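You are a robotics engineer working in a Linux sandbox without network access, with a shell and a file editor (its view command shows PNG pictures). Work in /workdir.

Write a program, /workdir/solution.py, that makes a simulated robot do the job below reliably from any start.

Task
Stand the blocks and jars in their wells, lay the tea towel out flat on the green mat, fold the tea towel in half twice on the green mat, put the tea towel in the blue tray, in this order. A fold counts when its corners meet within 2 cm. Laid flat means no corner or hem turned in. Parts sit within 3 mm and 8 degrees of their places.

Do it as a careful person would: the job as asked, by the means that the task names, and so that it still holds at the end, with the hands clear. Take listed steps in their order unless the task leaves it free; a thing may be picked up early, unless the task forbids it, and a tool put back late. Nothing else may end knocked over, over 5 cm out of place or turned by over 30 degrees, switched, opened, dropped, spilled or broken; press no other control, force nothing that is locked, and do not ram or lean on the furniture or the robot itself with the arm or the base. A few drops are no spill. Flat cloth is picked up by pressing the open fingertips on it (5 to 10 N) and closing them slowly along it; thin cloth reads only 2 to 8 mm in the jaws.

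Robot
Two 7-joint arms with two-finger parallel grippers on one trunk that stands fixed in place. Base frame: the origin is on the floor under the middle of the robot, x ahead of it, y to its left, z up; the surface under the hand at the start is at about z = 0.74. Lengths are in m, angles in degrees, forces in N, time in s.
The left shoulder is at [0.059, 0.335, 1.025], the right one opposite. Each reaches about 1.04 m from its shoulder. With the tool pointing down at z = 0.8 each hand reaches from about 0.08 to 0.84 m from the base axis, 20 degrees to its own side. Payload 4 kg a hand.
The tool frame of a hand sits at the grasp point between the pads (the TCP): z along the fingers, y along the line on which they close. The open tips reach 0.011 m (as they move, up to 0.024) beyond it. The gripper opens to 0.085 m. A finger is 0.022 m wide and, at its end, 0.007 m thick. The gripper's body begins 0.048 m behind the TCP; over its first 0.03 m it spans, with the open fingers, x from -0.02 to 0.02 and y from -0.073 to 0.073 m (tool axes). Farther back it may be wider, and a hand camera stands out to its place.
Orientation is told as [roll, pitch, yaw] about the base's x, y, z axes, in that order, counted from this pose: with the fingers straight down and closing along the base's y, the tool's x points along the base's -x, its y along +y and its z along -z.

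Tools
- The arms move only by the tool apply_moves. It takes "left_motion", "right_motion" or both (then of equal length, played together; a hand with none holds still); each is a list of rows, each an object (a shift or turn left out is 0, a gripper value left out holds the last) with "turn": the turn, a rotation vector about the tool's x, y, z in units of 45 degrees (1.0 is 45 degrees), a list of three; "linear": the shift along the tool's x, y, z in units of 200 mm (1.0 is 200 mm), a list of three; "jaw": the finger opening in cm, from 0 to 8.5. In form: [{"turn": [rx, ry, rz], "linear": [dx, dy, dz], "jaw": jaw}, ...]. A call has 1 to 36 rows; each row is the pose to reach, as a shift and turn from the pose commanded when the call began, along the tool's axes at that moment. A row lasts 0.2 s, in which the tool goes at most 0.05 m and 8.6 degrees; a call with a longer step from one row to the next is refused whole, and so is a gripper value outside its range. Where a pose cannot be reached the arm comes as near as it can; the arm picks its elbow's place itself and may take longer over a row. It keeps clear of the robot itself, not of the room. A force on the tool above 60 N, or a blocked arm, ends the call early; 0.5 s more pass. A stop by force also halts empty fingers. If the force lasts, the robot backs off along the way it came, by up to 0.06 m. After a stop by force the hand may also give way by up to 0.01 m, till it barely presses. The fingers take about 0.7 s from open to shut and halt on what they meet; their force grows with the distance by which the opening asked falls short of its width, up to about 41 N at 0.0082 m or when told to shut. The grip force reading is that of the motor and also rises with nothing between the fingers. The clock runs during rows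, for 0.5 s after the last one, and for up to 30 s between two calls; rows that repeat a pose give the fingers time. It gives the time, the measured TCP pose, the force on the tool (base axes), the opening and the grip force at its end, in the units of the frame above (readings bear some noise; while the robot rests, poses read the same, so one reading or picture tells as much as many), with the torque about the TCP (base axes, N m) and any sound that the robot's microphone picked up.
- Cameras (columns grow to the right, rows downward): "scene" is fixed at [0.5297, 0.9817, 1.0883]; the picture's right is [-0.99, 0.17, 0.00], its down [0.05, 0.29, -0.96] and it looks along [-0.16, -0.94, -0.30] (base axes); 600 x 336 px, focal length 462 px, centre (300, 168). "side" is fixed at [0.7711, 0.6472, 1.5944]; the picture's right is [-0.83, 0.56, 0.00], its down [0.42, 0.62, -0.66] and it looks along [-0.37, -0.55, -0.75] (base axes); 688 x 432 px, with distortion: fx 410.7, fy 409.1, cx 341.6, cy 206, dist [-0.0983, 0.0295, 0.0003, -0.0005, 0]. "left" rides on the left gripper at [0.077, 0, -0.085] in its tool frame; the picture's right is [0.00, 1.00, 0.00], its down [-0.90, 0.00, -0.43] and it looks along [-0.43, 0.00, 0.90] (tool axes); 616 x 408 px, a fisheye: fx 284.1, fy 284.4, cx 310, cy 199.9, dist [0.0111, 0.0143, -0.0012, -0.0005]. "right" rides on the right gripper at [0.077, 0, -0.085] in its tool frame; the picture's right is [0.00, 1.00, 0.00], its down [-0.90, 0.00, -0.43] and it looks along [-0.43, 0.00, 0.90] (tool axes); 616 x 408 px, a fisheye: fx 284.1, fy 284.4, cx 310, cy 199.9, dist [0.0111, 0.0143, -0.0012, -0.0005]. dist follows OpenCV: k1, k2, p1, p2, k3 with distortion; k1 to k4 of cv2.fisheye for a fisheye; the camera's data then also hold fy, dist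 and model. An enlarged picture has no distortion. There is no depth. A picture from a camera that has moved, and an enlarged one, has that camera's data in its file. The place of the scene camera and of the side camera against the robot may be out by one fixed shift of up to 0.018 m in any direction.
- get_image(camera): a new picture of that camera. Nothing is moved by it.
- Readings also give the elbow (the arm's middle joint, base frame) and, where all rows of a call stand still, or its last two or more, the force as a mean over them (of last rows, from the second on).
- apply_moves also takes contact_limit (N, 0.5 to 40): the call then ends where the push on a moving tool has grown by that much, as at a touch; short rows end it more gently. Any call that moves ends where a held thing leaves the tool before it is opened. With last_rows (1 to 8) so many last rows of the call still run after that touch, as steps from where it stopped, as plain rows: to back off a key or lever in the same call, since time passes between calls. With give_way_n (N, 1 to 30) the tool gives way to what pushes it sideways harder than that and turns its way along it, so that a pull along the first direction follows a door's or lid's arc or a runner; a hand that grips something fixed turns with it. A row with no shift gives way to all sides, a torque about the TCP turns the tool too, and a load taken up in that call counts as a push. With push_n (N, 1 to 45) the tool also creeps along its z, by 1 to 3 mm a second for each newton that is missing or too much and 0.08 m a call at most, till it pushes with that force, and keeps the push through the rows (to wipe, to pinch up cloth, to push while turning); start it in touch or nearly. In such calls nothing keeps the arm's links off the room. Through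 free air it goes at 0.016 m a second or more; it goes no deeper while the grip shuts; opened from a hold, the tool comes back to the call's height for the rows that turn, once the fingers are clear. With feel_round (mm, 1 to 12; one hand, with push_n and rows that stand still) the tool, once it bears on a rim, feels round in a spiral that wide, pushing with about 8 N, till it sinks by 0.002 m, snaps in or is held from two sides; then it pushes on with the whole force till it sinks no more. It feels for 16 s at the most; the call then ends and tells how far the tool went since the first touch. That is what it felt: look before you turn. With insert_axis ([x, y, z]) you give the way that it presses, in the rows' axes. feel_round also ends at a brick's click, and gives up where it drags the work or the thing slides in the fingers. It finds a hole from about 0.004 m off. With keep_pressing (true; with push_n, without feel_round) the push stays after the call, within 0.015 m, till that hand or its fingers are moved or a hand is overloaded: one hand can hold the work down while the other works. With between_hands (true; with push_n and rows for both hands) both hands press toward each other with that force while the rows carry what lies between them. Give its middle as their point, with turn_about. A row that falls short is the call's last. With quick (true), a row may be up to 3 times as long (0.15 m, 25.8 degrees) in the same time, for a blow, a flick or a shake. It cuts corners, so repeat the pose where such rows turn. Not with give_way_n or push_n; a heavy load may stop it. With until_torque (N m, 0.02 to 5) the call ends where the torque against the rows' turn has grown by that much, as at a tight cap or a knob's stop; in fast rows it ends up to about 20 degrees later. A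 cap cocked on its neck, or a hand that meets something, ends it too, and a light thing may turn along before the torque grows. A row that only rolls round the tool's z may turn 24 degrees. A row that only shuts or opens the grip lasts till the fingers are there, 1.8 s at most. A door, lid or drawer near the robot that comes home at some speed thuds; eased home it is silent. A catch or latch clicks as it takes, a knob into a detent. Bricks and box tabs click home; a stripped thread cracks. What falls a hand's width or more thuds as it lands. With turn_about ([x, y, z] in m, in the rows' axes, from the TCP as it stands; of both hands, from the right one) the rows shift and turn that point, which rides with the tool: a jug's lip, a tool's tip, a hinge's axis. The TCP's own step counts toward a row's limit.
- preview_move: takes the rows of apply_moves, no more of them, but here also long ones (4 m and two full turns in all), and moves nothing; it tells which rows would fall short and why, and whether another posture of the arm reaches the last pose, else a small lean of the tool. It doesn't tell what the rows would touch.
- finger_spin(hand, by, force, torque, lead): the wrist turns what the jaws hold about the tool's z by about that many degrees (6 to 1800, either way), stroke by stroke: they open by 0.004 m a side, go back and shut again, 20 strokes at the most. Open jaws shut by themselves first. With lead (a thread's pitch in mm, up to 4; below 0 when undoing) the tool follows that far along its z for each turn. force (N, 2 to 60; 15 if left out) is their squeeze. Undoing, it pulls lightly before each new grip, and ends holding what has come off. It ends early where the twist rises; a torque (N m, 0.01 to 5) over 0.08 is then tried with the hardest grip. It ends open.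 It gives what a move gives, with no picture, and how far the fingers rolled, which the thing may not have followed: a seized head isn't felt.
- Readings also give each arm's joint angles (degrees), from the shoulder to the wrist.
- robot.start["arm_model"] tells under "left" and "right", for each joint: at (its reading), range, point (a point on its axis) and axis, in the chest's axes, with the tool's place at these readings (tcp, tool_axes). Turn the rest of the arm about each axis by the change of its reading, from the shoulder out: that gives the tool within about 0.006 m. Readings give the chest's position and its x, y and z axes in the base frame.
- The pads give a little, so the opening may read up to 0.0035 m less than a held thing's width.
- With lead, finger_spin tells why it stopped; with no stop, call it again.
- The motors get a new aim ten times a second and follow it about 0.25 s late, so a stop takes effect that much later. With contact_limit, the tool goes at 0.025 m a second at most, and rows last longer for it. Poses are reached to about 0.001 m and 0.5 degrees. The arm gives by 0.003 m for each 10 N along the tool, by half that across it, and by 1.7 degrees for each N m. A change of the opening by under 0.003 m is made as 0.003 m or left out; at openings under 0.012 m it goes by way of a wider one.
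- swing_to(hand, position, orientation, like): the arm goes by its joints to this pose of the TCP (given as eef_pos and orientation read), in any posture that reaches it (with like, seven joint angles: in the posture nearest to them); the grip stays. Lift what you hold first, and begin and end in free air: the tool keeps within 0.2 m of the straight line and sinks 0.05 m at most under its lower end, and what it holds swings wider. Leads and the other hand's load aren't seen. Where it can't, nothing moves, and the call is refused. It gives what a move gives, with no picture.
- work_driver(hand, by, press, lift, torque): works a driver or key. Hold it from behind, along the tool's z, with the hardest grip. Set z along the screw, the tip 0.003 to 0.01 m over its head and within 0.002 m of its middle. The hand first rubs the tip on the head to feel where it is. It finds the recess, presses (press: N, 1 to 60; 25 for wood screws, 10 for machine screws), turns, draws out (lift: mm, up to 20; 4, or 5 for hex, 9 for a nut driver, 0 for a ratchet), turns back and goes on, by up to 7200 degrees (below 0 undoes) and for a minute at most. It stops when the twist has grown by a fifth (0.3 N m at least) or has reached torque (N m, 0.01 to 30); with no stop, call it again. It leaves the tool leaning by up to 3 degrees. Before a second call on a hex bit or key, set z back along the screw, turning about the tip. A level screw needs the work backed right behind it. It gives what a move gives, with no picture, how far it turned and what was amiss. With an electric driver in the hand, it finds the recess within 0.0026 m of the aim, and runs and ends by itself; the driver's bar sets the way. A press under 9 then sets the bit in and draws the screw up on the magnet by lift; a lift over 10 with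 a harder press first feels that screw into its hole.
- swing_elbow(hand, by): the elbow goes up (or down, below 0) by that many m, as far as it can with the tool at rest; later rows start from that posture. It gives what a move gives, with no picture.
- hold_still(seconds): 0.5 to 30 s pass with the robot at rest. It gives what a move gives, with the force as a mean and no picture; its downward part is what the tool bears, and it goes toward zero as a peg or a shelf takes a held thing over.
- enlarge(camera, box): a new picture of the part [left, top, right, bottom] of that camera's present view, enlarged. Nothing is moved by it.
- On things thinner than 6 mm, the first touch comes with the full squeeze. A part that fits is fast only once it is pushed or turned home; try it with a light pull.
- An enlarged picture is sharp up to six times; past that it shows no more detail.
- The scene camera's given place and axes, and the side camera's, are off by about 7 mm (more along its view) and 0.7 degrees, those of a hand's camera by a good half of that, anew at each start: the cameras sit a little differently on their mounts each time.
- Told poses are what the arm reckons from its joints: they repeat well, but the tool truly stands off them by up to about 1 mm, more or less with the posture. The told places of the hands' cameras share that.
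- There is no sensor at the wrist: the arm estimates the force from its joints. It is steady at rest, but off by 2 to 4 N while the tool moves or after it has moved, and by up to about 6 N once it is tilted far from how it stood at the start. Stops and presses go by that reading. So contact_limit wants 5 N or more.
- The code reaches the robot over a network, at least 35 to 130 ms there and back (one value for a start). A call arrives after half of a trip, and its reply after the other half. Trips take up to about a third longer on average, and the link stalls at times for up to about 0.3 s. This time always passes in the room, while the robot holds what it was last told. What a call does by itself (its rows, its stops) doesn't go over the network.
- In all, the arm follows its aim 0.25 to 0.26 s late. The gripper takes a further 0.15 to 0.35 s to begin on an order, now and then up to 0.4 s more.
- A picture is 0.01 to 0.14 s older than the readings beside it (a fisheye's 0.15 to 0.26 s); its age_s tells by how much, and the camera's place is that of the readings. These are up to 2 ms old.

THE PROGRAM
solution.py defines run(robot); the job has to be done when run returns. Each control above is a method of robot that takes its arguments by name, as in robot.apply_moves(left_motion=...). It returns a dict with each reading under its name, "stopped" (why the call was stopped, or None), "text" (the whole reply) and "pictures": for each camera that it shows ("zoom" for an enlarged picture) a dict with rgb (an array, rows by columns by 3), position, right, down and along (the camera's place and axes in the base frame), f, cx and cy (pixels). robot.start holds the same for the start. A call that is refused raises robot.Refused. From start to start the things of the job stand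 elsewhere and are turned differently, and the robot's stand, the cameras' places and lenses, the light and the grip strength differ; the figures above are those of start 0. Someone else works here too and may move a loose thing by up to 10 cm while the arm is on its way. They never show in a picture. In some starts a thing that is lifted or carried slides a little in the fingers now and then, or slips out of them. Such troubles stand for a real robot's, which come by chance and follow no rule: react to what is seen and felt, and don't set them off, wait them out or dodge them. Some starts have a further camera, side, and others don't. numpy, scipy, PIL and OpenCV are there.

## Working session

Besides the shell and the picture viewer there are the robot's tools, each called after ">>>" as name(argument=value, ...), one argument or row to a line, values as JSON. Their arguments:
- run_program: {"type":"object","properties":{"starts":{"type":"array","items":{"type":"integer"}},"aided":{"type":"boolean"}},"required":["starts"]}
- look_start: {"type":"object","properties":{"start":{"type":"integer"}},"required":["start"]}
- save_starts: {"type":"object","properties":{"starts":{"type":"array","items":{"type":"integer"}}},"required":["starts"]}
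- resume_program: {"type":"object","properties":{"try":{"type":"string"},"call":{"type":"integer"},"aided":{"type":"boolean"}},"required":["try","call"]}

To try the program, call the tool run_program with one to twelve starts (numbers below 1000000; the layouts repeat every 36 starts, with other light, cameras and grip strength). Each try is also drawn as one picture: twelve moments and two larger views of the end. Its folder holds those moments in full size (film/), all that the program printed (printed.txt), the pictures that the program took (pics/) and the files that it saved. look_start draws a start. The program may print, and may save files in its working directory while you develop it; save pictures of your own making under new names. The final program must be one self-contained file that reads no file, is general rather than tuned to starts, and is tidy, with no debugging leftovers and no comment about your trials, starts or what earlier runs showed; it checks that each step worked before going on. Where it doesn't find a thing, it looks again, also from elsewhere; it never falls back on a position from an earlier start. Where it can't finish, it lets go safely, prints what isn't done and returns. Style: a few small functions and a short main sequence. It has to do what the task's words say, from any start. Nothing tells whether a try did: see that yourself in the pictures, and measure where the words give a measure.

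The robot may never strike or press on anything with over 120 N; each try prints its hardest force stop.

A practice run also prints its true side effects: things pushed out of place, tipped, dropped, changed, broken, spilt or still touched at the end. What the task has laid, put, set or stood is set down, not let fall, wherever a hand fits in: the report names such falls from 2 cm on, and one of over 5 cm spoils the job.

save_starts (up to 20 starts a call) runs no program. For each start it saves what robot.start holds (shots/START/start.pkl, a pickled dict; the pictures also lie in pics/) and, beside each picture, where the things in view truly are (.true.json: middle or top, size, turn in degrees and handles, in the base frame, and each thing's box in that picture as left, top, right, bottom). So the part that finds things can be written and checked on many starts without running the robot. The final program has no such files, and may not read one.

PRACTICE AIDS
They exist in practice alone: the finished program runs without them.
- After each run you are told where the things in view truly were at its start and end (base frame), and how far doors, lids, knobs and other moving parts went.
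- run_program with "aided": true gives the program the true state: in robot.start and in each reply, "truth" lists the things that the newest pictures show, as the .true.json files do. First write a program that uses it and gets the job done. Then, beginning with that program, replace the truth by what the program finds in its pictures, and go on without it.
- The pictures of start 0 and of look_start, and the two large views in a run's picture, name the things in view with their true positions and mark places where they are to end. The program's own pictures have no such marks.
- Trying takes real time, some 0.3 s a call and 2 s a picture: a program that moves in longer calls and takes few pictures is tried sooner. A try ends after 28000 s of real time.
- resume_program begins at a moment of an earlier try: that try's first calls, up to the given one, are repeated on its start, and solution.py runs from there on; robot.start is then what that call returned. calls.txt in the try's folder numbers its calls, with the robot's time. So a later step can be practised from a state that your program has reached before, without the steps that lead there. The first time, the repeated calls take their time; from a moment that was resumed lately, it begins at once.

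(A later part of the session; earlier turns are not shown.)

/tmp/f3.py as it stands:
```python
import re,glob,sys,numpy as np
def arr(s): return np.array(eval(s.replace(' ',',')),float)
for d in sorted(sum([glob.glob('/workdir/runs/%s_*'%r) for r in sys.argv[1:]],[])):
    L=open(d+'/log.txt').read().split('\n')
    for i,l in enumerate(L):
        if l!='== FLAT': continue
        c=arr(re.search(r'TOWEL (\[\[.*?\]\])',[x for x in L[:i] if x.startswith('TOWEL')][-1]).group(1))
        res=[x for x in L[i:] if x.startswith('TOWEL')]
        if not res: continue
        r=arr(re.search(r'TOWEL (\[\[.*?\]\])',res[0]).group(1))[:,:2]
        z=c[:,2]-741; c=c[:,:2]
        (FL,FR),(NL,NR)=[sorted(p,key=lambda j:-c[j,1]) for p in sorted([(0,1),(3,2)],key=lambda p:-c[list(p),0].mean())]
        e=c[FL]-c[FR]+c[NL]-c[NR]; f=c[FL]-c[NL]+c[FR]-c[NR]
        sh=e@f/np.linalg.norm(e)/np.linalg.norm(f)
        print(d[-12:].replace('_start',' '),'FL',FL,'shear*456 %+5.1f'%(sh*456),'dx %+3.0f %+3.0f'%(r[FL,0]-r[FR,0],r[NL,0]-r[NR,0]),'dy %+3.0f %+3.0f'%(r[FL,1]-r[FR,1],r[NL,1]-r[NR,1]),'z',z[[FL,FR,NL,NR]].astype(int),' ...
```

```bash
cd /workdir && for s in 218 230 236 237 224 247; do echo "--- $s"; grep -E '^SEE|^==|^shear|^TOWEL|^TROUBLE|^CAL|^TRAY' runs/083_start$s/log.txt | grep -v '^CAL' | sed -e 's/tips \[[^]]*\] //' -e 's/^TOWEL.*|/ T/' | cut -c1-110 | awk '/^SEE/{printf "\n%s",$0;next}{printf " %s",$0}'; echo; done
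```

```text
--- 218
 == PARTS TRAY [0.4853, -0.359] -4.0857 0.2149 0.279
SEE 33 area 0.24 motifs 2 hems []   T 01 165 23 183 12 138 30 79
SEE 44 area 0.33 motifs 3 hems [] cut  T 01 329 23 308 12 231 30 92 == pull
SEE 64 area 0.61 motifs 10 hems []   T 01 387 23 357 12 299 30 305
SEE 77 area 0.26 motifs 2 hems [] cut  T 01 308 23 163 12 38 30 239
SEE 93 area 0.66 motifs 10 hems [] cut  T 01 359 23 399 12 85 30 189 == pull
SEE 99 area 0.67 motifs 11 hems [] cut  T 01 374 23 399 12 85 30 190
SEE 101 area 0.67 motifs 11 hems []   T 01 374 23 399 12 85 30 190 == lay
SEE 121 area 0.95 motifs 15 hems [(39, 411), (12, 438)]   T 01 439 23 386 12 302 30 294 == wipe
SEE 130 area 0.96 motifs 15 hems [(22, 430), (12, 437)]   T 01 439 23 406 12 302 30 294 == slide
SEE 144 area 0.97 motifs 15 hems [(18, 433), (12, 441)]   T 01 441 23 409 12 311 30 295 == slide
SEE 158 area 0.99 motifs 15 hems [(16, 430), (8, 454)]   T 01 455 23 403 12 311 30 300 == slide
SEE 172 area 0.99 motifs 15 hems [(16, 434), (8, 451)]   T 01 452 23 408 12 309 30 301 == lay
SEE 192 area 0.85 motifs 10 hems []   T 01 447 23 429 12 216 30 218 == lay
SEE 212 area 0.99 motifs 15 hems [(9, 448), (10, 443)]   T 01 451 23 430 12 311 30 302 == slide
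SEE 226 area 1.00 motifs 15 hems [(7, 455), (11, 449)]   T 01 457 23 431 12 313 30 304 == slide
SEE 240 area 1.01 motifs 15 hems [(8, 454), (9, 452)]   T 01 455 23 439 12 316 30 304 shear 5.6778 == turn
SEE 260 area 0.86 motifs 11 hems [(3, 452), (54, 432)]   T 01 429 23 449 12 228 30 223 == wipe
SEE 269 area 0.87 motifs 13 hems [(3, 452), (45, 451)]   T 01 436 23 449 12 254 30 224 == slide TROUBLE the towel does not lie flat
--- 230
 == PARTS TRAY [0.4276, -0.3828] 1.7624 0.2118 0.2773
SEE 33 area 0.22 motifs 2 hems []   T 01 127 23 131 12 166 30 102
SEE 44 area 0.33 motifs 4 hems [] cut  T 01 279 23 245 12 238 30 177 == pull
SEE 65 area 0.59 motifs 8 hems [] cut  T 01 438 23 333 12 296 30 165
SEE 67 area 0.58 motifs 9 hems []   T 01 438 23 333 12 296 30 165 == lay
SEE 87 area 0.78 motifs 13 hems [(48, 404), (105, 431)]   T 01 363 23 361 12 314 30 147 TROUBLE the arm did not arrive (stopped in row 3 (right hand): the held thing left the tool; the commanded pos == mishap
SEE 105 area 0.46 motifs 7 hems []   T 01 296 23 160 12 141 30 142
SEE 117 area 0.33 motifs 3 hems [] cut  T 01 304 23 298 12 270 30 114
SEE 133 area 0.55 motifs 8 hems [] cut  T 01 381 23 345 12 233 30 170 == pull
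SEE 151 area 0.96 motifs 15 hems [(30, 407), (19, 434)]   T 01 379 23 426 12 294 30 278 == slide
SEE 165 area 0.97 motifs 15 hems [(30, 409), (19, 434)]   T 01 379 23 424 12 296 30 273 == lay
SEE 185 area 0.94 motifs 15 hems [(34, 423), (30, 436)]   T 01 391 23 435 12 312 30 287 == wipe
SEE 194 area 0.94 motifs 15 hems [(34, 419), (31, 437)]   T 01 389 23 435 12 312 30 287 == slide
SEE 208 area 0.94 motifs 15 hems [(34, 425), (32, 431)]   T 01 394 23 427 12 317 30 290 == lay
SEE 228 area 0.76 motifs 9 hems [] cut  T 01 392 23 384 12 222 30 200
SEE 230 area 0.75 motifs 10 hems []   T 01 392 23 384 12 222 30 200 == lay
SEE 250 area 0.91 motifs 13 hems [(53, 397), (24, 420)]   T 01 389 23 369 12 301 30 285 == wipe
SEE 259 area 0.93 motifs 15 hems [(31, 419), (25, 420)]   T 01 387 23 403 12 304 30 287 == slide
SEE 273 area 0.93 motifs 15 hems [(29, 423), (25, 416)]   T 01 385 23 402 12 307 30 295 == slide
SEE 287 area 0.93 motifs 15 hems [(28, 420), (25, 422)]   T 01 390 23 400 12 312 30 295 == slide TROUBLE the towel does not lie flat
--- 236
 == PARTS TRAY [0.4755, -0.2672] 1.7357 0.2134 0.2773
SEE 33 area 0.27 motifs 5 hems []   T 01 156 23 138 12 139 30 105
SEE 44 area 0.20 motifs 2 hems []   T 01 269 23 203 12 113 30 137 TROUBLE the arm did not arrive (stopped in row 4 (right hand): the held thing left the tool; the commanded pos == mishap
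SEE 60 area 0.24 motifs 4 hems []   T 01 164 23 96 12 130 30 107
SEE 72 area 0.39 motifs 4 hems [] cut  T 01 341 23 284 12 94 30 141 == pull
SEE 92 area 0.52 motifs 8 hems [] cut  T 01 436 23 314 12 221 30 183
SEE 94 area 0.52 motifs 8 hems []   T 01 436 23 314 12 221 30 183
SEE 106 area 0.38 motifs 4 hems []   T 01 296 23 343 12 230 30 181
SEE 122 area 0.52 motifs 8 hems [] cut  T 01 404 23 402 12 230 30 240 == pull
SEE 140 area 0.99 motifs 15 hems [(2, 452), (11, 448)]   T 01 451 23 450 12 309 30 308 == slide
SEE 154 area 1.00 motifs 15 hems [(2, 457), (10, 445)]   T 01 448 23 456 12 315 30 314 == slide
SEE 168 area 1.00 motifs 15 hems [(1, 455), (8, 453)]   T 01 454 23 454 12 313 30 316 shear 6.7399 == turn
SEE 188 area 0.88 motifs 13 hems [(8, 456), (57, 443)]   T 01 455 23 438 12 307 30 217 == lay
SEE 208 area 0.96 motifs 15 hems [(33, 423), (8, 445)]   T 01 403 23 447 12 308 30 299 == wipe
SEE 219 area 0.95 motifs 15 hems [(35, 424), (6, 444)]   T 01 398 23 445 12 309 30 301 == slide
SEE 233 area 0.96 motifs 15 hems [(35, 427), (7, 445)]   T 01 398 23 445 12 310 30 299 == lay
SEE 254 area 0.16 motifs 2 hems [] cut  T 01 444 23 258 12 172 30 276
SEE 258 area 0.54 motifs 9 hems []   T 01 444 23 258 12 172 30 276 == lay
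SEE 278 area 0.99 motifs 15 hems [(3, 447), (8, 455)]   T 01 456 23 445 12 312 30 313 shear -16.0141 == None == FLAT TROUBLE the arm did not arrive (stopped in row 4 (right hand): the held thing left the tool; the commanded pos
--- 237
 == PARTS TRAY [0.5322, -0.1993] 0.0 0.212 0.278
SEE 33 area 0.23 motifs 3 hems []   T 01 134 23 173 12 170 30 95
SEE 45 area 0.41 motifs 5 hems [] cut  T 01 281 23 314 12 166 30 204 == pull
SEE 65 area 0.58 motifs 9 hems [] cut  T 01 418 23 414 12 288 30 246
SEE 67 area 0.58 motifs 10 hems []   T 01 418 23 414 12 288 30 246 == lay
SEE 87 area 0.94 motifs 14 hems [(24, 421), (25, 441)]   T 01 445 23 404 12 307 30 253 == slide
SEE 101 area 0.98 motifs 15 hems [(22, 442), (15, 441)]   T 01 442 23 422 12 315 30 276 == slide
SEE 115 area 0.98 motifs 15 hems [(21, 442), (14, 448)]   T 01 452 23 420 12 317 30 277 == wipe
SEE 126 area 0.99 motifs 15 hems [(20, 442), (13, 449)]   T 01 451 23 421 12 316 30 276 == slide
SEE 140 area 0.99 motifs 15 hems [(20, 445), (13, 449)] cut  T 01 450 23 428 12 316 30 279
SEE 142 area 0.99 motifs 15 hems [(20, 446), (13, 449)]   T 01 450 23 428 12 316 30 279 == wipe
SEE 153 area 0.99 motifs 15 hems [(20, 444), (13, 450)] cut  T 01 451 23 424 12 317 30 278
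SEE 155 area 0.99 motifs 15 hems [(20, 443), (13, 449)] cut  T 01 451 23 424 12 317 30 278 == slide
SEE 169 area 0.99 motifs 15 hems [(20, 445), (13, 451)]   T 01 453 23 424 12 316 30 282 == lay
SEE 189 area 0.86 motifs 10 hems [] cut  T 01 417 23 435 12 224 30 219
SEE 191 area 0.86 motifs 10 hems []   T 01 417 23 435 12 224 30 219 == lay
SEE 211 area 0.83 motifs 10 hems [] cut  T 01 435 23 431 12 206 30 203
SEE 213 area 0.84 motifs 10 hems []   T 01 435 23 431 12 206 30 203 == lay
SEE 234 area 0.84 motifs 10 hems [] cut  T 01 416 23 437 12 212 30 196
SEE 236 area 0.84 motifs 10 hems []   T 01 416 23 437 12 212 30 196
SEE 248 area 0.33 motifs 2 hems [] cut  T 01 235 23 294 12 253 30 157
SEE 264 area 0.38 motifs 5 hems [] cut  T 01 303 23 386 12 173 30 245 == pull
SEE 271 area 0.46 motifs 8 hems []   T 01 303 23 406 12 191 30 245 TROUBLE the left hand has no cloth == mishap
SEE 283 area 0.47 motifs 8 hems [] cut  T 01 308 23 424 12 204 30 239
SEE 285 area 0.47 motifs 8 hems []   T 01 308 23 424 12 204 30 239
SEE 297 area 0.33 motifs 3 hems [] cut  T 01 222 23 323 12 247 30 136 == pull TROUBLE the towel does not lie flat
--- 224
 == PARTS TRAY [0.4967, -0.3634] -2.4367 0.2119 0.2752
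SEE 33 area 0.25 motifs 5 hems []   T 01 153 23 170 12 151 30 114
SEE 45 area 0.43 motifs 5 hems [] cut  T 01 291 23 273 12 200 30 241
SEE 61 area 0.54 motifs 8 hems [] cut  T 01 416 23 372 12 279 30 223 == pull
SEE 79 area 0.89 motifs 15 hems [(17, 433), (40, 454)] cut  T 01 444 23 437 12 252 30 275
SEE 81 area 0.90 motifs 15 hems [(16, 434), (40, 454)]   T 01 444 23 437 12 252 30 275 == lay
SEE 101 area 0.91 motifs 15 hems [(18, 432), (31, 459)]   T 01 451 23 434 12 277 30 273 == wipe
SEE 110 area 0.90 motifs 15 hems [(19, 432), (30, 457)]   T 01 451 23 434 12 277 30 273 == slide
SEE 124 area 0.92 motifs 15 hems [(5, 443), (29, 455)]   T 01 456 23 443 12 283 30 279 == slide
SEE 138 area 0.92 motifs 15 hems [(4, 444), (29, 457)]   T 01 456 23 442 12 282 30 279 == wipe
SEE 147 area 0.92 motifs 15 hems [(4, 444), (30, 456)]   T 01 457 23 443 12 279 30 279 == slide
SEE 161 area 0.93 motifs 15 hems [(4, 444), (29, 456)]   T 01 457 23 443 12 282 30 280 == slide
SEE 175 area 0.93 motifs 15 hems [(4, 444), (29, 458)]   T 01 456 23 443 12 281 30 280 == lay
SEE 195 area 0.85 motifs 12 hems [(10, 465), (50, 438)]   T 01 456 23 437 12 217 30 219 == wipe
SEE 204 area 0.86 motifs 13 hems [(11, 467), (54, 439)]   T 01 456 23 435 12 292 30 216 == slide
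SEE 218 area 0.88 motifs 13 hems [(5, 456), (52, 454)]   T 01 452 23 441 12 295 30 221 == lay
SEE 238 area 0.84 motifs 10 hems []   T 01 430 23 457 12 216 30 224 == lay
SEE 258 area 0.99 motifs 15 hems [(3, 452), (9, 450)]   T 01 453 23 455 12 311 30 311 shear -3.05 == None == FLAT
SEE 282 area 0.52 motifs 9 hems []   T 01 13 23 7 12 313 30 318 == FOLD1
SEE 316 area 0.26 motifs 4 hems []   T 01 6 23 7 12 10 30 11 == FOLD2 TRAY [0.4969, -0.3644] -2.5447 0.212 0.2757 TRAY [0.4967, -0.364] -2.5562 0.2119 0.2754
SEE 341 area 0.25 motifs 2 hems []   T 01 16 23 12 12 8 30 24 == DONE
--- 247
 == PARTS TRAY [0.4315, -0.4083] 3.3665 0.212 0.2768
SEE 33 area 0.26 motifs 4 hems []   T 01 164 23 168 12 144 30 83
SEE 44 area 0.41 motifs 6 hems [] cut  T 01 252 23 265 12 237 30 89
SEE 60 area 0.56 motifs 8 hems [] cut  T 01 379 23 345 12 214 30 155 == pull
SEE 78 area 0.96 motifs 15 hems [(34, 417), (9, 447)]   T 01 448 23 376 12 295 30 298 == lay
SEE 98 area 0.95 motifs 15 hems [(37, 419), (29, 448)]   T 01 452 23 386 12 310 30 311 == wipe
SEE 107 area 0.95 motifs 15 hems [(38, 419), (29, 447)]   T 01 450 23 384 12 310 30 310 == slide
SEE 121 area 0.95 motifs 15 hems [(34, 425), (29, 442)]   T 01 446 23 392 12 311 30 312 == lay
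SEE 141 area 0.83 motifs 9 hems [] cut  T 01 433 23 450 12 183 30 239
SEE 143 area 0.82 motifs 9 hems []   T 01 433 23 450 12 183 30 239 == lay
SEE 163 area 1.01 motifs 15 hems [(8, 451), (3, 454)]   T 01 453 23 451 12 310 30 313 shear 8.2274 == turn
SEE 183 area 0.87 motifs 10 hems []   T 01 451 23 440 12 224 30 220 == lay
SEE 203 area 1.00 motifs 15 hems [(2, 452), (12, 445)]   T 01 445 23 450 12 315 30 313 == slide
SEE 217 area 1.01 motifs 15 hems [(1, 452), (7, 453)]   T 01 453 23 450 12 315 30 316 == slide
SEE 231 area 1.01 motifs 15 hems [(1, 457), (6, 452)]   T 01 455 23 457 12 317 30 318 shear -3.1837 == None == FLAT
SEE 255 area 0.52 motifs 9 hems []   T 01 5 23 5 12 317 30 317 == FOLD1
SEE 289 area 0.27 motifs 4 hems []   T 01 7 23 4 12 12 30 14 == FOLD2 TRAY [0.4322, -0.4086] 3.3468 0.2123 0.2771 TRAY [0.4318, -0.4085] 3.383 0.2122 0.2768
SEE 313 area 0.26 motifs 3 hems []   T 01 6 23 5 12 8 30 9 == DONE
```

```bash
cd /workdir && cat mont.py; python3 mont.py v/m.png 6 330 runs/083_start218/t*.jpg
```

```text
import sys, cv2, numpy as np
def mont(ims,n,fn,w=None):
    ims=[cv2.imread(i) if isinstance(i,str) else i for i in ims]
    ims=[cv2.cvtColor(i,cv2.COLOR_GRAY2BGR) if i.ndim==2 else i for i in ims]
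    if w: ims=[cv2.resize(i,(w,int(i.shape[0]*w/i.shape[1])),interpolation=cv2.INTER_AREA) for i in ims]
    H=max(i.shape[0] for i in ims);W=max(i.shape[1] for i in ims)
    ims=[cv2.copyMakeBorder(i,0,H-i.shape[0],0,W-i.shape[1],0) for i in ims]
    while len(ims)%n: ims.append(np.zeros_like(ims[0]))
    cv2.imwrite(fn,np.vstack([np.hstack(ims[i:i+n]) for i in range(0,len(ims),n)]))
if __name__=='__main__':
    mont(sys.argv[4:],int(sys.argv[2]),sys.argv[1],int(sys.argv[3]))
```

View /workdir/v/m.png

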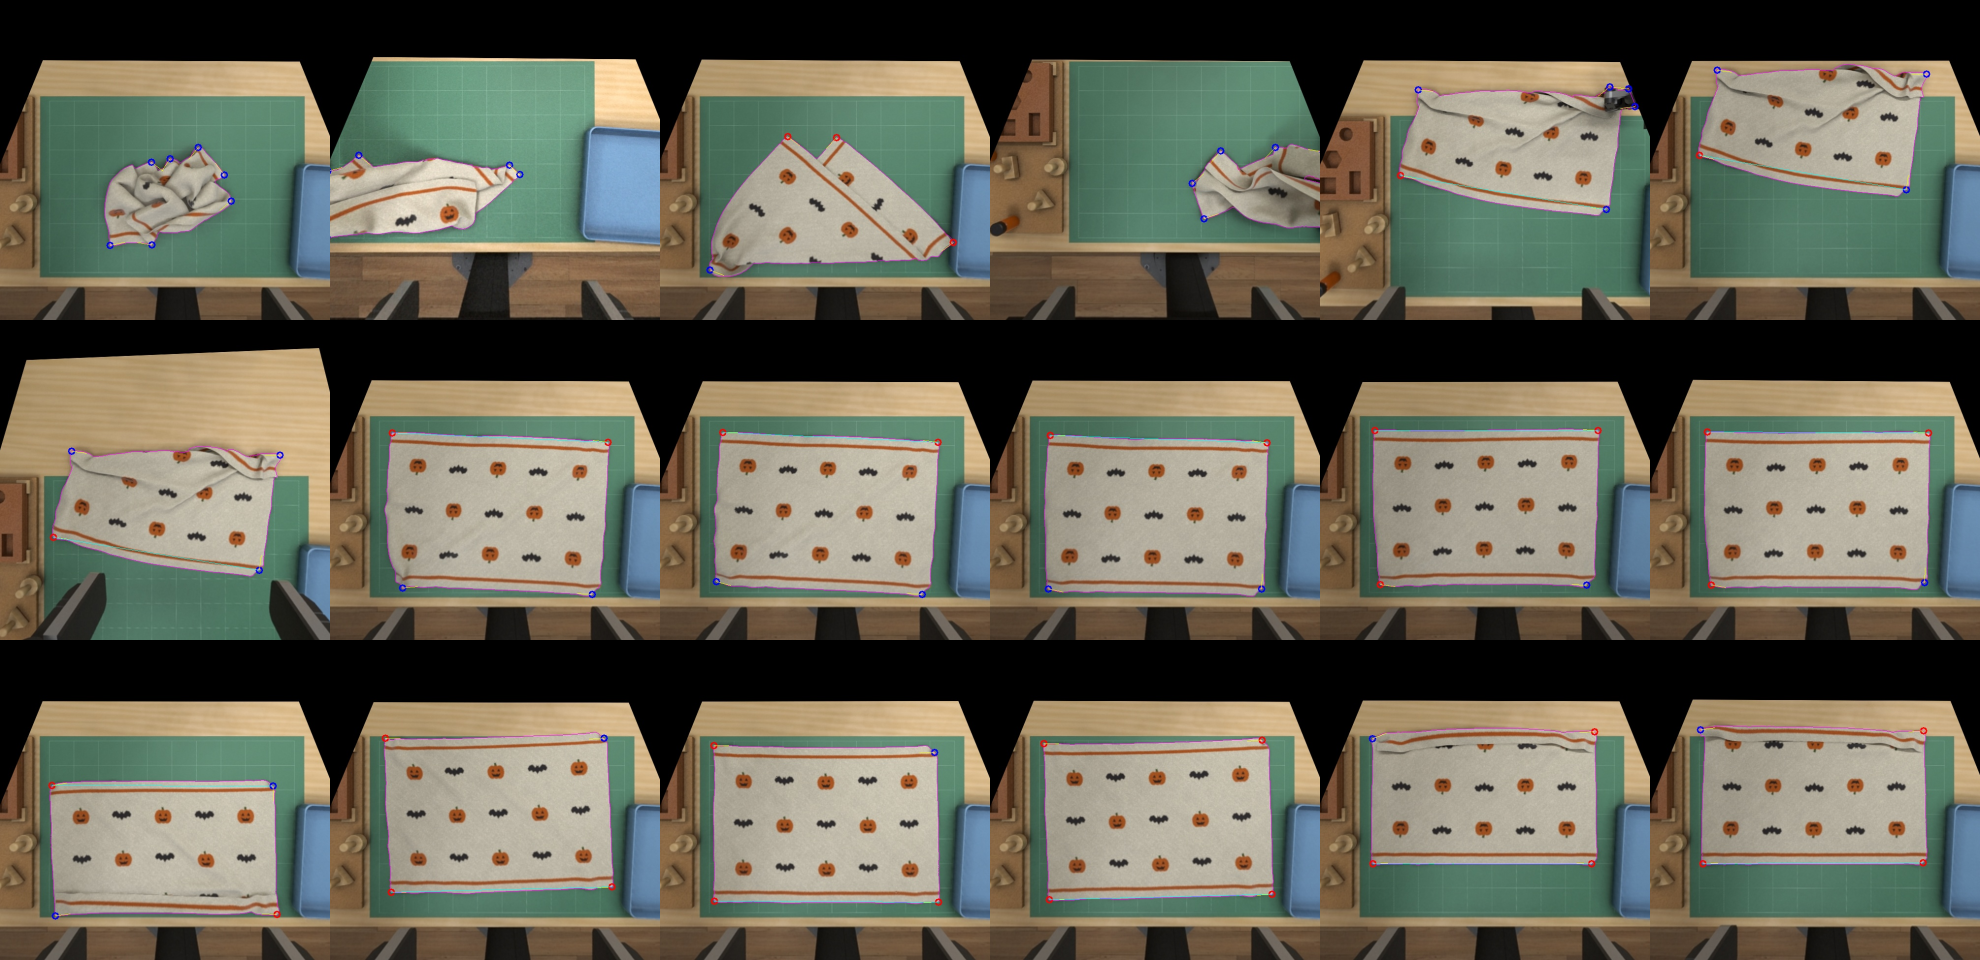

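```bash
cd /workdir && grep '^F1\|^shear' runs/083_*/log.txt | sed -e 's/runs.083_start//' -e 's/.log.txt//' -e 's/, / /g' | cut -c1-200; grep -n "def dbg_1" -A12 src/xlib.py | cut -c1-260; python3 /tmp/f3.py 073 074 075 076 077 078 079 080 081 082 083 2>&1 | tail -40
```

```text
218:shear 5.6778
224:shear -3.05
224:F1 pinched [2 207 -26] [5 -211 -26] w2.4 g35 | [-15 209 -27] [-14 -208 -26] w3.2 g6
224:F1 hang [-4 15 -236] [8 -10 -238] w2.4 g34 | [-18 -2 -236] [-10 -4 -238] w2.8 g5
224:F1 laid [1 212 -30] [13 207 -29] w2.4 g35 | [-15 213 -28] [-8 212 -30] w2.8 g5
226:shear -9.6434
226:F1 pinched [-1 210 -25] [13 -205 -26] w3.6 g6 | [-21 192 -26] [-7 -208 -18] w3.3 g9
226:F1 hang [7 14 -232] [17 -9 -233] w1.5 g30 | [-14 1 -234] [-3 -11 -235] w2.7 g7
226:F1 laid [7 212 -26] [18 205 -30] w1.5 g31 | [-15 207 -28] [-5 207 -30] w2.7 g8
229:shear -5.9115
229:F1 pinched [9 208 -26] [10 -209 -26] w3.5 g6 | [-8 204 -21] [-10 -211 -21] w2.3 g26
229:F1 hang [8 -2 -235] [11 -4 -237] w2.9 g4 | [-7 7 -233] [-8 -6 -237] w2.3 g26
229:F1 laid [9 211 -26] [9 211 -29] w2.9 g4 | [-8 208 -21] [-12 208 -30] w2.3 g27
231:shear -11.821
231:F1 pinched [1 209 -25] [9 -211 -26] w2.1 g38 | [-19 189 -23] [-12 -208 -26] w2.4 g39
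231:F1 hang [-9 -4 -236] [13 -8 -237] w2.1 g39 | [-25 5 -216] [-5 -6 -234] w2.4 g39
231:F1 laid [-6 211 -24] [16 207 -26] w2.1 g39 | [-26 192 -30] [-6 205 -31] w2.4 g39
236:shear 6.7399
236:shear -16.0141
236:F1 pinched [18 209 -26] [5 -209 -23] w2.3 g30 | [-1 206 -19] [-16 -204 -27] w5.2 g5
238:shear -7.9539
238:F1 pinched [12 209 -26] [11 -207 -27] w2.7 g4 | [-10 208 -22] [-7 -207 -17] w5.3 g5
238:F1 hang [7 4 -238] [14 2 -235] w2.7 g3 | [-15 6 -235] [-3 -8 -234] w2.3 g33
238:F1 laid [10 213 -29] [16 205 -32] w2.7 g4 | [-10 212 -26] [-5 210 -31] w2.3 g32
242:shear -6.91
242:F1 pinched [1 212 -26] [10 -202 -25] w2.4 g44 | [-20 203 -27] [-9 -209 -27] w3.2 g9
242:F1 hang [4 -1 -235] [7 -2 -233] w1.9 g43 | [-11 -13 -235] [-7 -15 -239] w2.9 g6
242:F1 laid [12 202 -30] [16 191 -30] w1.9 g43 | [-6 210 -28] [-1 210 -30] w2.9 g7
245:shear -8.4009
245:F1 pinched [10 211 -25] [15 -205 -26] w2.9 g21 | [-13 208 -26] [-8 -207 -26] w6.0 g6
245:F1 hang [9 -13 -236] [16 -19 -234] w2.0 g36 | [-10 1 -238] [-4 1 -239] w2.0 g36
245:F1 laid [19 204 -31] [27 194 -33] w2.3 g36 | [-4 213 -30] [5 210 -30] w2.0 g35
247:shear 8.2274
247:shear -3.1837
247:F1 pinched [11 208 -24] [10 -209 -25] w2.4 g28 | [-8 209 -26] [-9 -210 -26] w2.4 g28
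247:F1 hang [3 -1 -235] [8 -3 -238] w2.4 g28 | [-14 16 -236] [-9 -4 -236] w2.4 g28
247:F1 laid [6 213 -26] [10 208 -29] w2.4 g28 | [-12 211 -23] [-8 208 -25] w2.4 g28
100:def dbg_1(w,tag):
101-    if 'truth' not in w.arms.robot.start: return
102-    if tag=='hang': w.arms.rest(0.5)
103-    P=[w.arms.pose(h).pos for h in HANDS]
104-    for _ in range(2):
105-        T=[t for t in w.arms.robot.last.get('truth',[]) if t['name']=='tea towel']
106-        if T: break
107-        w.arms.robot.get_image(camera='scene')
108-    if T:
109-        c=np.array(T[0]['own_corners']); out=[]
110-        if tag=='pinched': w.pairs=[sorted(p,key=lambda j:-c[j,1]) for p in sorted([(0,1),(3,2)],key=lambda p:-c[list(p),0].mean())]
111-        for p,(a,b),h in zip(P,w.pairs,HANDS): out.append('%s %s w%.1f g%.0f'%(*[str(((c[k]-p)*1000).round().astype(int).tolist()).replace(', ',' ') for k in (a,b)],w.arms.width(h)*1000,w.arms.reading[h+'_grip_force']))
112-        log('F1',tag,' | '.join(out))
073 146 FL 1 shear*456  -3.6 dx -26 -41 dy +34 +15 z [0 0 0 0] w 315 316
073 157 FL 1 shear*456  -7.3 dx  +3  +5 dy -16  +3 z [0 0 2 4] w 314 314
073 157 FL 1 shear*456 +11.6 dx  +4  +5 dy  +8  +4 z [3 6 3 3] w 307 305
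073 168 FL 1 shear*456  -7.7 dx  -6  -7 dy  +6  +2 z [1 1 0 7] w 317 314
073 173 FL 1 shear*456  -8.5 dx -38 -36 dy +24 -11 z [2 0 2 0] w 314 315
073 173 FL 2 shear*456  +6.5 dx +19 +13 dy  +6  +3 z [4 3 3 0] w 308 315
073 183 FL 1 shear*456  -7.9 dx  -5 -11 dy  +6  +5 z [1 0 1 0] w 317 310
073 184 FL 2 shear*456  +4.0 dx  +3  +8 dy  +0  +4 z [3 6 0 6] w 310 315
073 184 FL 1 shear*456  +0.5 dx  -1  -2 dy +14 +27 z [2 0 0 8] w 315 314
073 194 FL 2 shear*456 +12.7 dx  +5  +1 dy  +4  +4 z [ 0 12  0  0] w 317 303
073 196 FL 1 shear*456  -7.6 dx  -6  -8 dy  +9  +7 z [1 1 3 0] w 317 314
073 201 FL 1 shear*456  -3.1 dx  -6 -23 dy  +6 +16 z [1 3 0 0] w 316 311
073 202 FL 1 shear*456 -11.6 dx  -9 -14 dy  +9  +1 z [2 0 4 8] w 317 311
073 202 FL 1 shear*456  -3.3 dx -25 -23 dy +10 -19 z [3 0 1 5] w 316 316
073 206 FL 2 shear*456  +5.8 dx  +2  +2 dy  +7  +2 z [0 1 3 0] w 316 318
073 210 FL 3 shear*456 +11.4 dx  +1  -5 dy  +6  +1 z [ 0 15  0  2] w 313 299
083 224 FL 1 shear*456  -6.9 dx -12  -7 dy  +5  +1 z [0 0 0 0] w 311 311
083 226 FL 1 shear*456  -9.6 dx -11 -10 dy  +7  +0 z [1 0 0 9] w 316 314
083 229 FL 1 shear*456  +3.3 dx  +0  +4 dy  +0  -1 z [1 0 4 5] w 314 317
083 231 FL 1 shear*456  -6.5 dx -22 -20 dy  +4 -14 z [1 0 3 0] w 314 315
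083 238 FL 1 shear*456  -5.0 dx  -6  -5 dy  +8  +2 z [1 0 4 9] w 318 313
083 242 FL 1 shear*456  +1.4 dx  -3  -5 dy +11  +0 z [0 0 0 0] w 316 313
083 245 FL 1 shear*456  -7.7 dx  -8  -8 dy  +9  +3 z [1 0 0 0] w 317 316
083 247 FL 1 shear*456  -2.4 dx  -4  -4 dy  +3  +3 z [1 0 0 0] w 317 318
```

```bash
cd /workdir && python3 mont.py v/m.png 7 280 runs/083_start237/t*.jpg; grep -n "N\b.*force\|above 60\|force" runs/083_start237/log.txt runs/083_start236/log.txt | cut -c1-330 | head
```

```text
runs/083_start237/log.txt:92:# 77 mv 8s 188.5 l [0.3145 0.3691 1.1009] [0.2 -20.3 -179.8] F[2.4 -1.5 0.1] w0.0026 g23 e[0.11 0.34 1.44] | r [0.3131 -0.0027 1.1] [-0.4 -0.3 -179.6] F[-1.1 2.1 -1.3] w0.0029 g23 e[0.14 -0.26 1.43] stopped in row 13 (left hand): the force on the tool changed by as muc 
runs/083_start237/log.txt:220:# 179 mv 9s 394.8 l [0.8601 0.3707 1.1021] [0.5 34.3 180.0] F[-0.1 -4.6 1.3] w0.0029 g6 e[0.38 0.36 1.3] | r [0.8588 -0.0032 1.1008] [-25.2 42.1 169.9] F[-0.7 1.9 -1.0] w0.0026 g23 e[0.36 -0.22 1.3] stopped in row 14 (left hand): the force on the tool changed by as muc 
runs/083_start237/log.txt:248:# 201 mv 12s 442.3 l [0.8605 0.3715 1.0991] [0.4 33.9 179.9] F[-0.4 -5.0 3.1] w0.0032 g23 e[0.38 0.36 1.3] | r [0.8592 -0.0024 1.0999] [-25.1 42.6 170.5] F[-0.9 2.9 -1.6] w0.0035 g7 e[0.36 -0.22 1.3] stopped in row 14 (right hand): the force on the tool changed by as mu 
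runs/083_start237/log.txt:277:# 224 mv 9s 488.7 l [0.8601 0.3627 1.0984] [0.1 33.7 179.8] F[0.1 -4.3 -0.4] w0.0048 g2 e[0.38 0.35 1.3] | r [0.8609 0.007 1.0997] [-24.4 42.5 170.8] F[-1.2 -1.5 0.5] w0.0035 g23 e[0.36 -0.21 1.29] stopped in row 10 (left hand): the force on the tool changed by as muc 
runs/083_start237/log.txt:362:# 289 mv 5s 621.5 l [0.471 0.4136 0.7738] [-2.1 -0.1 -170.5] F[-0.3 -0.4 -0.3] w0.0659 g1 e[0.32 0.37 1.36] stopped in row 5 (left hand): the force on the tool passed its limit a 
runs/083_start236/log.txt:95:# 80 mv 18s 194.7 l [0.7747 0.3817 1.0135] [1.1 12.9 179.4] F[0.8 -4.5 0.9] w0.0029 g30 e[0.39 0.37 1.28] | r [0.7715 -0.0456 1.0155] [-13.1 23.9 177.2] F[0.1 2.5 0.4] w0.0040 g29 e[0.35 -0.22 1.31] stopped in row 22 (left hand): the force on the tool changed by as muc 
runs/083_start236/log.txt:156:# 130 mv 9s 296.8 l [0.2643 0.3529 1.1003] [-2.1 -29.1 -179.4] F[-1.0 -3.0 -1.1] w0.0032 g6 e[0.11 0.33 1.44] | r [0.2625 -0.0116 1.1002] [-0.1 -0.3 179.9] F[0.7 0.3 1.7] w0.0029 g5 e[0.1 -0.28 1.44] stopped in row 12 (right hand): the force on the tool changed by as mu 
runs/083_start236/log.txt:215:# 178 mv 9s 389.5 l [0.2625 0.3534 1.0989] [-2.2 -28.8 -179.6] F[-1.5 -6.2 -1.2] w0.0020 g30 e[0.11 0.34 1.44] | r [0.2607 -0.0127 1.0999] [-0.6 0.0 -179.7] F[1.6 1.2 -0.1] w0.0023 g29 e[0.1 -0.28 1.44] stopped in row 12 (right hand): the force on the tool changed by as mu 
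runs/083_start236/log.txt:239:# 198 mv 11s 433.3 l [0.8601 0.3541 1.0988] [0.9 33.8 -179.8] F[1.8 1.0 0.9] w0.0032 g4 e[0.38 0.35 1.3] | r [0.8595 -0.0176 1.0997] [-23.9 41.7 170.5] F[0.0 0.0 0.4] w0.0029 g12 e[0.36 -0.23 1.3] stopped in row 13 (right hand): the force on the tool changed by as mu 
runs/083_start236/log.txt:294:# 243 mv 10s 533.5 l [0.8598 0.3565 1.0997] [1.5 34.1 -179.9] F[2.3 0.0 1.5] w0.0023 g29 e[0.38 0.35 1.3] | r [0.8591 -0.0188 1.1003] [-24.6 41.7 170.5] F[1.3 0.1 0.2] w0.0029 g13 e[0.36 -0.23 1.3] stopped in row 14 (left hand): the force on the tool changed by as muc 
```

View /workdir/v/m.png

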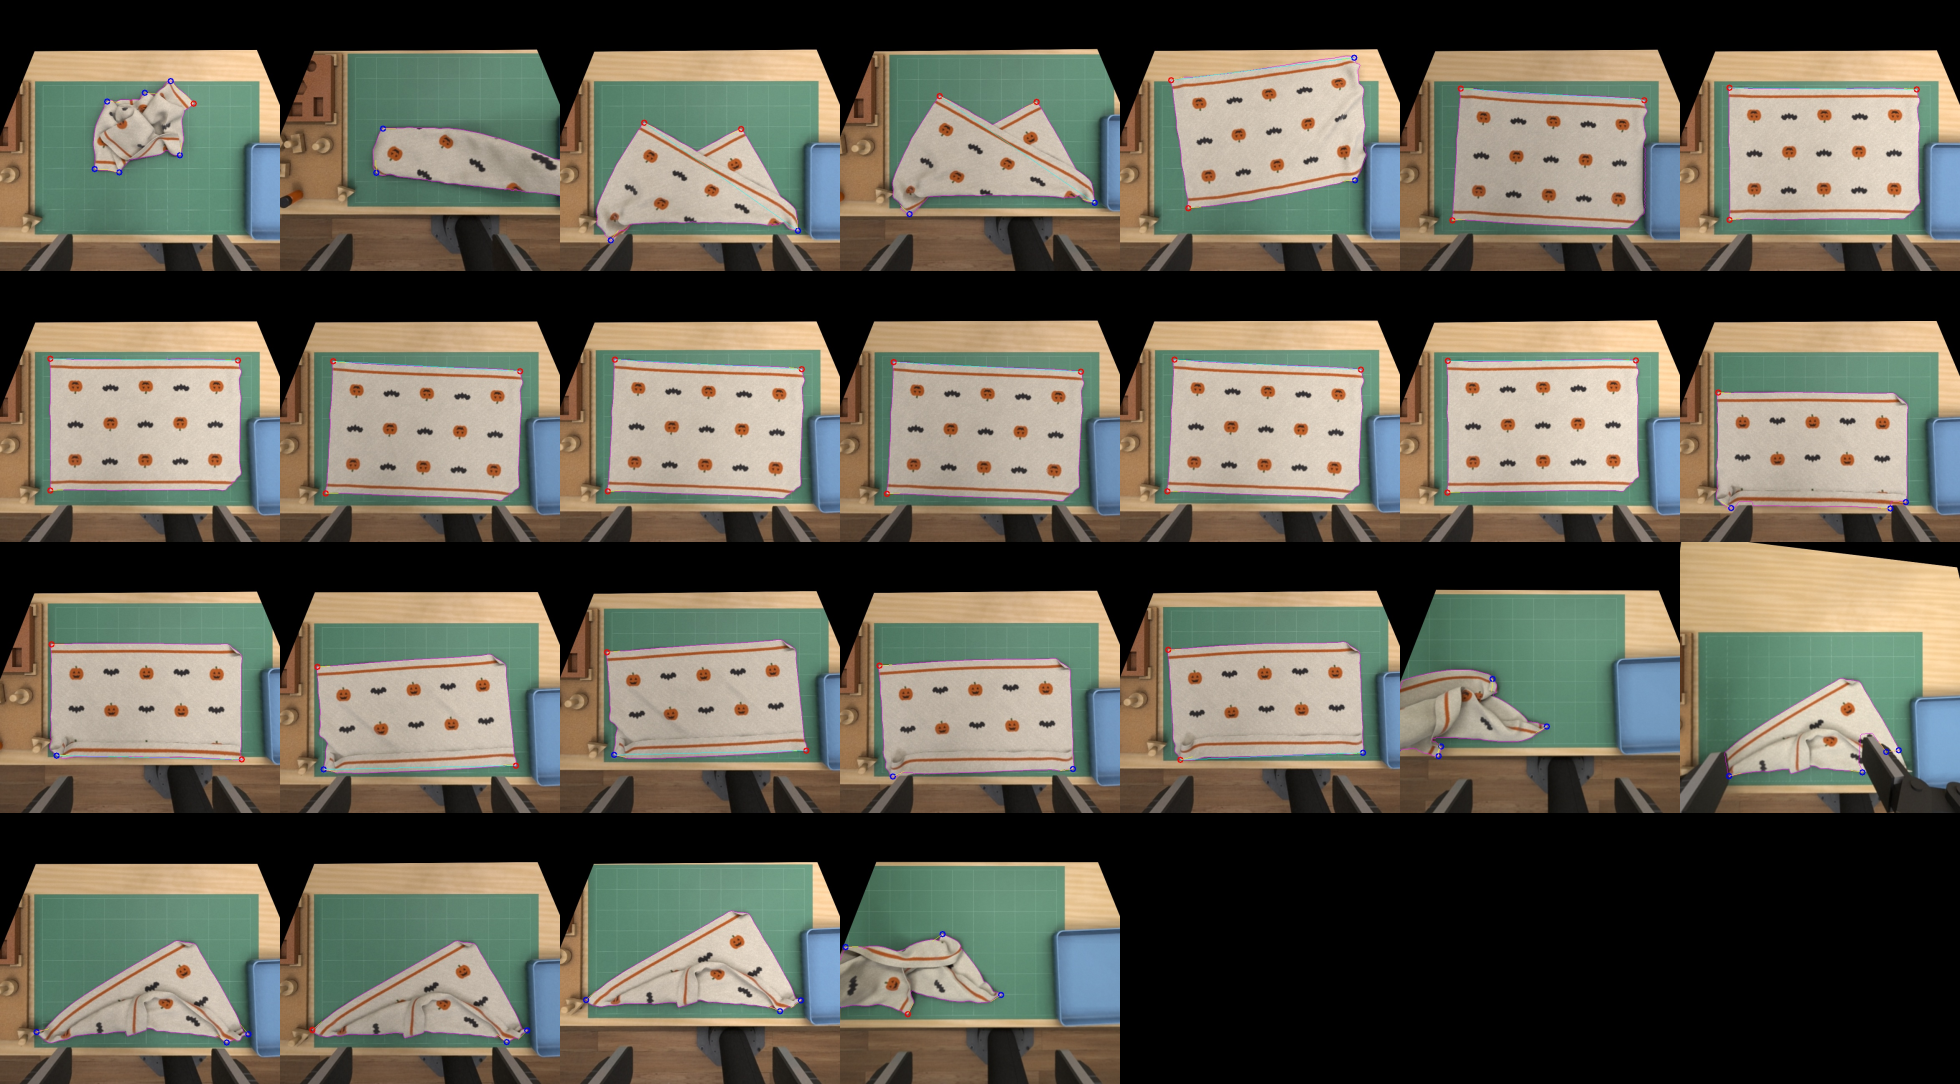

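```bash
cd /workdir && sed -n '354,366p' runs/083_start237/log.txt | cut -c1-250; echo; grep -n "passed its limit\|left the tool" runs/083_*/log.txt | cut -c1-330; echo; sed -n '/^== FLAT/,$p' runs/083_start236/log.txt | cut -c1-300 | head -24
```

```text
TOWEL [[468 -65 754] [474 243 741] [463 447 741] [663 73 763]] 0.47 0.789 | 01 308 23 424 12 204 30 239
# 284 swing_to 2s 615.3 l [0.5308 0.156 1.0487] [0.1 0.2 -180.0] F[2.9 0.5 -1.0] w0.0851 g0 e[0.24 0.27 1.4]  
# 285 enlarge 1s    
SEE 285 area 0.47 tips [-0.0, 0.22, 0.51] motifs 8 hems [] 
TOWEL [[468 -65 754] [474 243 741] [463 447 741] [663 73 763]] 0.47 0.789 | 01 308 23 424 12 204 30 239
# 286 swing_to 3s 617.9 l [0.4672 0.4134 0.8996] [0.2 0.0 -171.0] F[2.8 -0.6 1.1] w0.0851 g0 e[0.23 0.37 1.41]  
# 287 mv 1s 618.8 l [0.4678 0.4131 0.8226] [-0.3 -0.2 -170.5] F[0.3 -0.6 0.4] w0.0483 g0 e[0.28 0.38 1.38]  
# 288 mv 2s 619.8 l [0.4679 0.4114 0.7839] [-1.3 0.5 -170.6] F[-4.4 -5.5 27.5] w0.0496 g3 e[0.31 0.37 1.36]  
# 289 mv 5s 621.5 l [0.471 0.4136 0.7738] [-2.1 -0.1 -170.5] F[-0.3 -0.4 -0.3] w0.0659 g1 e[0.32 0.37 1.36] stopped in row 5 (left hand): the force on the tool passed its limit a 
# 290 mv 26s 629.4 l [0.4723 0.4148 0.7673] [-2.0 0.4 -170.3] F[-1.4 0.8 7.8] w0.0019 g23 e[0.32 0.37 1.35]  
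# 291 mv 4s 630.8 l [0.471 0.414 0.864] [-1.8 0.2 -170.4] F[2.1 -0.8 -2.3] w0.0019 g23 e[0.25 0.36 1.4]  
# 292 mv 14s 635.1 l [0.5331 0.0642 1.2307] [4.5 7.6 -179.6] F[1.0 -2.1 -0.7] w0.0019 g23 e[0.26 0.23 1.38]  
# 293 hold_still 3s 636.7   

runs/083_start230/log.txt:114:# 95 mv 4s 212.4 l [0.391 0.1502 0.841] [-0.1 0.1 -165.8] F[-0.5 -1.1 -0.7] w0.0027 g3 e[0.22 0.24 1.4] | r [0.4724 -0.1197 0.8411] [0.3 -0.1 -164.2] F[1.0 1.0 0.1] w0.0000 g11 e[0.28 -0.23 1.37] stopped in row 3 (right hand): the held thing left the tool; the comma 
runs/083_start230/log.txt:115:TROUBLE the arm did not arrive (stopped in row 3 (right hand): the held thing left the tool; the commanded pose is now the measured one)
runs/083_start236/log.txt:59:# 50 mv 5s 124.7 r [0.4632 0.1576 0.8754] [0.1 0.0 150.1] F[-0.5 -0.3 0.8] w0.0000 g23 e[0.28 -0.08 1.28] stopped in row 4 (right hand): the held thing left the tool; the comma 
runs/083_start236/log.txt:60:TROUBLE the arm did not arrive (stopped in row 4 (right hand): the held thing left the tool; the commanded pose is now the measured one)
runs/083_start236/log.txt:302:# 249 swing_to 6s 549.1 r [0.4352 -0.0874 0.9172] [-4.7 -1.2 178.6] F[-0.2 -3.7 0.6] w0.0455 g0 e[0.22 -0.25 1.41] stopped (right hand): the force on the tool passed its limit at 60 N ( 
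runs/083_start236/log.txt:354:# 289 mv 6s 633.4 l [0.7212 0.1671 0.8711] [-0.1 21.5 177.4] F[0.3 2.2 1.0] w0.0023 g30 e[0.36 0.27 1.32] | r [0.4271 0.1806 0.871] [0.1 21.3 177.1] F[-0.9 -2.6 1.5] w0.0000 g25 e[0.17 -0.04 1.31] stopped in row 4 (right hand): the held thing left the tool; the comma 
runs/083_start236/log.txt:355:TROUBLE the arm did not arrive (stopped in row 4 (right hand): the held thing left the tool; the commanded pose is now the measured one)
runs/083_start236/log.txt:367:<run_path>.Trouble: the arm did not arrive (stopped in row 4 (right hand): the held thing left the tool; the commanded pose is now the measured one)
runs/083_start237/log.txt:362:# 289 mv 5s 621.5 l [0.471 0.4136 0.7738] [-2.1 -0.1 -170.5] F[-0.3 -0.4 -0.3] w0.0659 g1 e[0.32 0.37 1.36] stopped in row 5 (left hand): the force on the tool passed its limit a 
runs/083_start242/log.txt:50:# 43 mv 20s 107.5 r [0.4846 0.1214 1.0904] [-2.2 1.5 -179.7] F[0.7 -0.6 -1.1] w0.0000 g34 e[0.27 -0.11 1.32] stopped in row 12 (right hand): the held thing left the tool; the comm 
runs/083_start242/log.txt:51:TROUBLE the arm did not arrive (stopped in row 12 (right hand): the held thing left the tool; the commanded pose is now the measured one)

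== FLAT
# 279 swing_to 2s 610.7 l [0.7195 0.1673 0.8997] [0.1 21.3 177.3] F[-0.1 2.6 0.0] w0.0851 g0 e[0.34 0.25 1.33]  
# 280 mv 1s 612.2 l [0.7204 0.1672 0.8247] [0.1 21.3 177.4] F[0.5 1.2 0.7] w0.0484 g0 e[0.36 0.24 1.3]  
# 281 swing_to 4s 617.2 r [0.4267 0.1804 0.9001] [0.3 21.4 177.4] F[0.3 -4.4 2.4] w0.0475 g0 e[0.17 -0.06 1.32]  
# 282 mv 1s 618.2 r [0.4258 0.1815 0.8254] [-0.2 21.3 177.5] F[-0.9 -2.6 1.6] w0.0475 g0 e[0.17 -0.03 1.3]  
# 283 mv 2s 619.3 l [0.7197 0.1673 0.7744] [-0.3 21.6 177.7] F[1.6 1.0 0.3] w0.0484 g0 e[0.38 0.23 1.27] | r [0.4261 0.1798 0.7732] [-0.2 21.5 177.5] F[-3.1 -5.7 0.9] w0.0475 g0 e[0.18 -0.01 1.27]  
# 284 mv 2s 620.5 l [0.7196 0.1664 0.765] [-0.1 21.3 177.3] F[-0.1 0.4 0.9] w0.0484 g0 e[0.39 0.23 1.27] | r [0.4257 0.1808 0.7655] [0.0 21.1 177.1] F[-2.2 -4.6 3.0] w0.0475 g0 e[0.18 -0.01 1.26]  
# 285 mv 25s 630.7 l [0.7226 0.1671 0.7673] [0.0 21.8 177.5] F[0.9 2.5 7.9] w0.0023 g30 e[0.39 0.23 1.27] | r [0.4279 0.1815 0.7678] [-0.1 21.5 177.0] F[-0.9 -3.0 6.6] w0.0052 g5 e[0.18 -0.01 1.26]  
F1 pinched [18 209 -26] [5 -209 -23] w2.3 g30 | [-1 206 -19] [-16 -204 -27] w5.2 g5
# 286 get_image 2s    
# 287 enlarge 1s    
# 288 enlarge 1s    
# 289 mv 6s 633.4 l [0.7212 0.1671 0.8711] [-0.1 21.5 177.4] F[0.3 2.2 1.0] w0.0023 g30 e[0.36 0.27 1.32] | r [0.4271 0.1806 0.871] [0.1 21.3 177.1] F[-0.9 -2.6 1.5] w0.0000 g25 e[0.17 -0.04 1.31] stopped in row 4 (right hand): the held thing left the tool; the comma 
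TROUBLE the arm did not arrive (stopped in row 4 (right hand): the held thing left the tool; the commanded pose is now the measured one)
# 290 mv 3s 634.8 r [0.4272 0.181 0.8706] [0.1 21.4 177.1] F[-0.6 -2.5 1.2] w0.0347 g0 e[0.17 -0.04 1.31]  
# 291 mv 3s 636.4 r [0.4266 0.1807 0.8998] [0.1 21.4 177.1] F[-0.8 -2.2 -2.0] w0.0347 g0 e[0.17 -0.06 1.32]  
# 292 swing_to 11s 641.2 r [0.4501 -0.4002 0.9691] [0.2 0.2 179.9] F[0.0 -1.8 1.3] w0.0347 g0 e[0.18 -0.36 1.43]  
# 293 mv 12s 645.5 l [0.6331 0.1692 0.7778] [0.0 -0.1 177.6] F[0.2 1.2 -0.2] w0.0023 g29 e[0.4 0.27 1.27]  
# 294 mv 3s 647.0 l [0.6326 0.1693 0.7774] [0.0 -0.1 177.6] F[-0.6 -0.7 0.4] w0.0353 g0 e[0.4 0.27 1.27]  
# 295 mv 1s 648.0 l [0.633 0.1696 0.8368] [0.0 -0.1 177.6] F[-0.3 1.0 -0.8] w0.0353 g0 e[0.38 0.28 1.29]  
olution.py", line 1533, in rise
    self.arms.go({hand: reachable(hand, self.arms.pose(hand).moved(height * UP)) for hand in hands}, step=0.03)
    ~~~~~~~~~~~~^^^^^^^^^^^^^^^^^^^^^^^^^^^^^^^^^^^^^^^^^^^^^^^^^^^^^^^^^^^^^^^^^^^^^^^^^^^^^^^^^^^^^^^^^^^^^^^
  File "solution.py", line 223, in go
```

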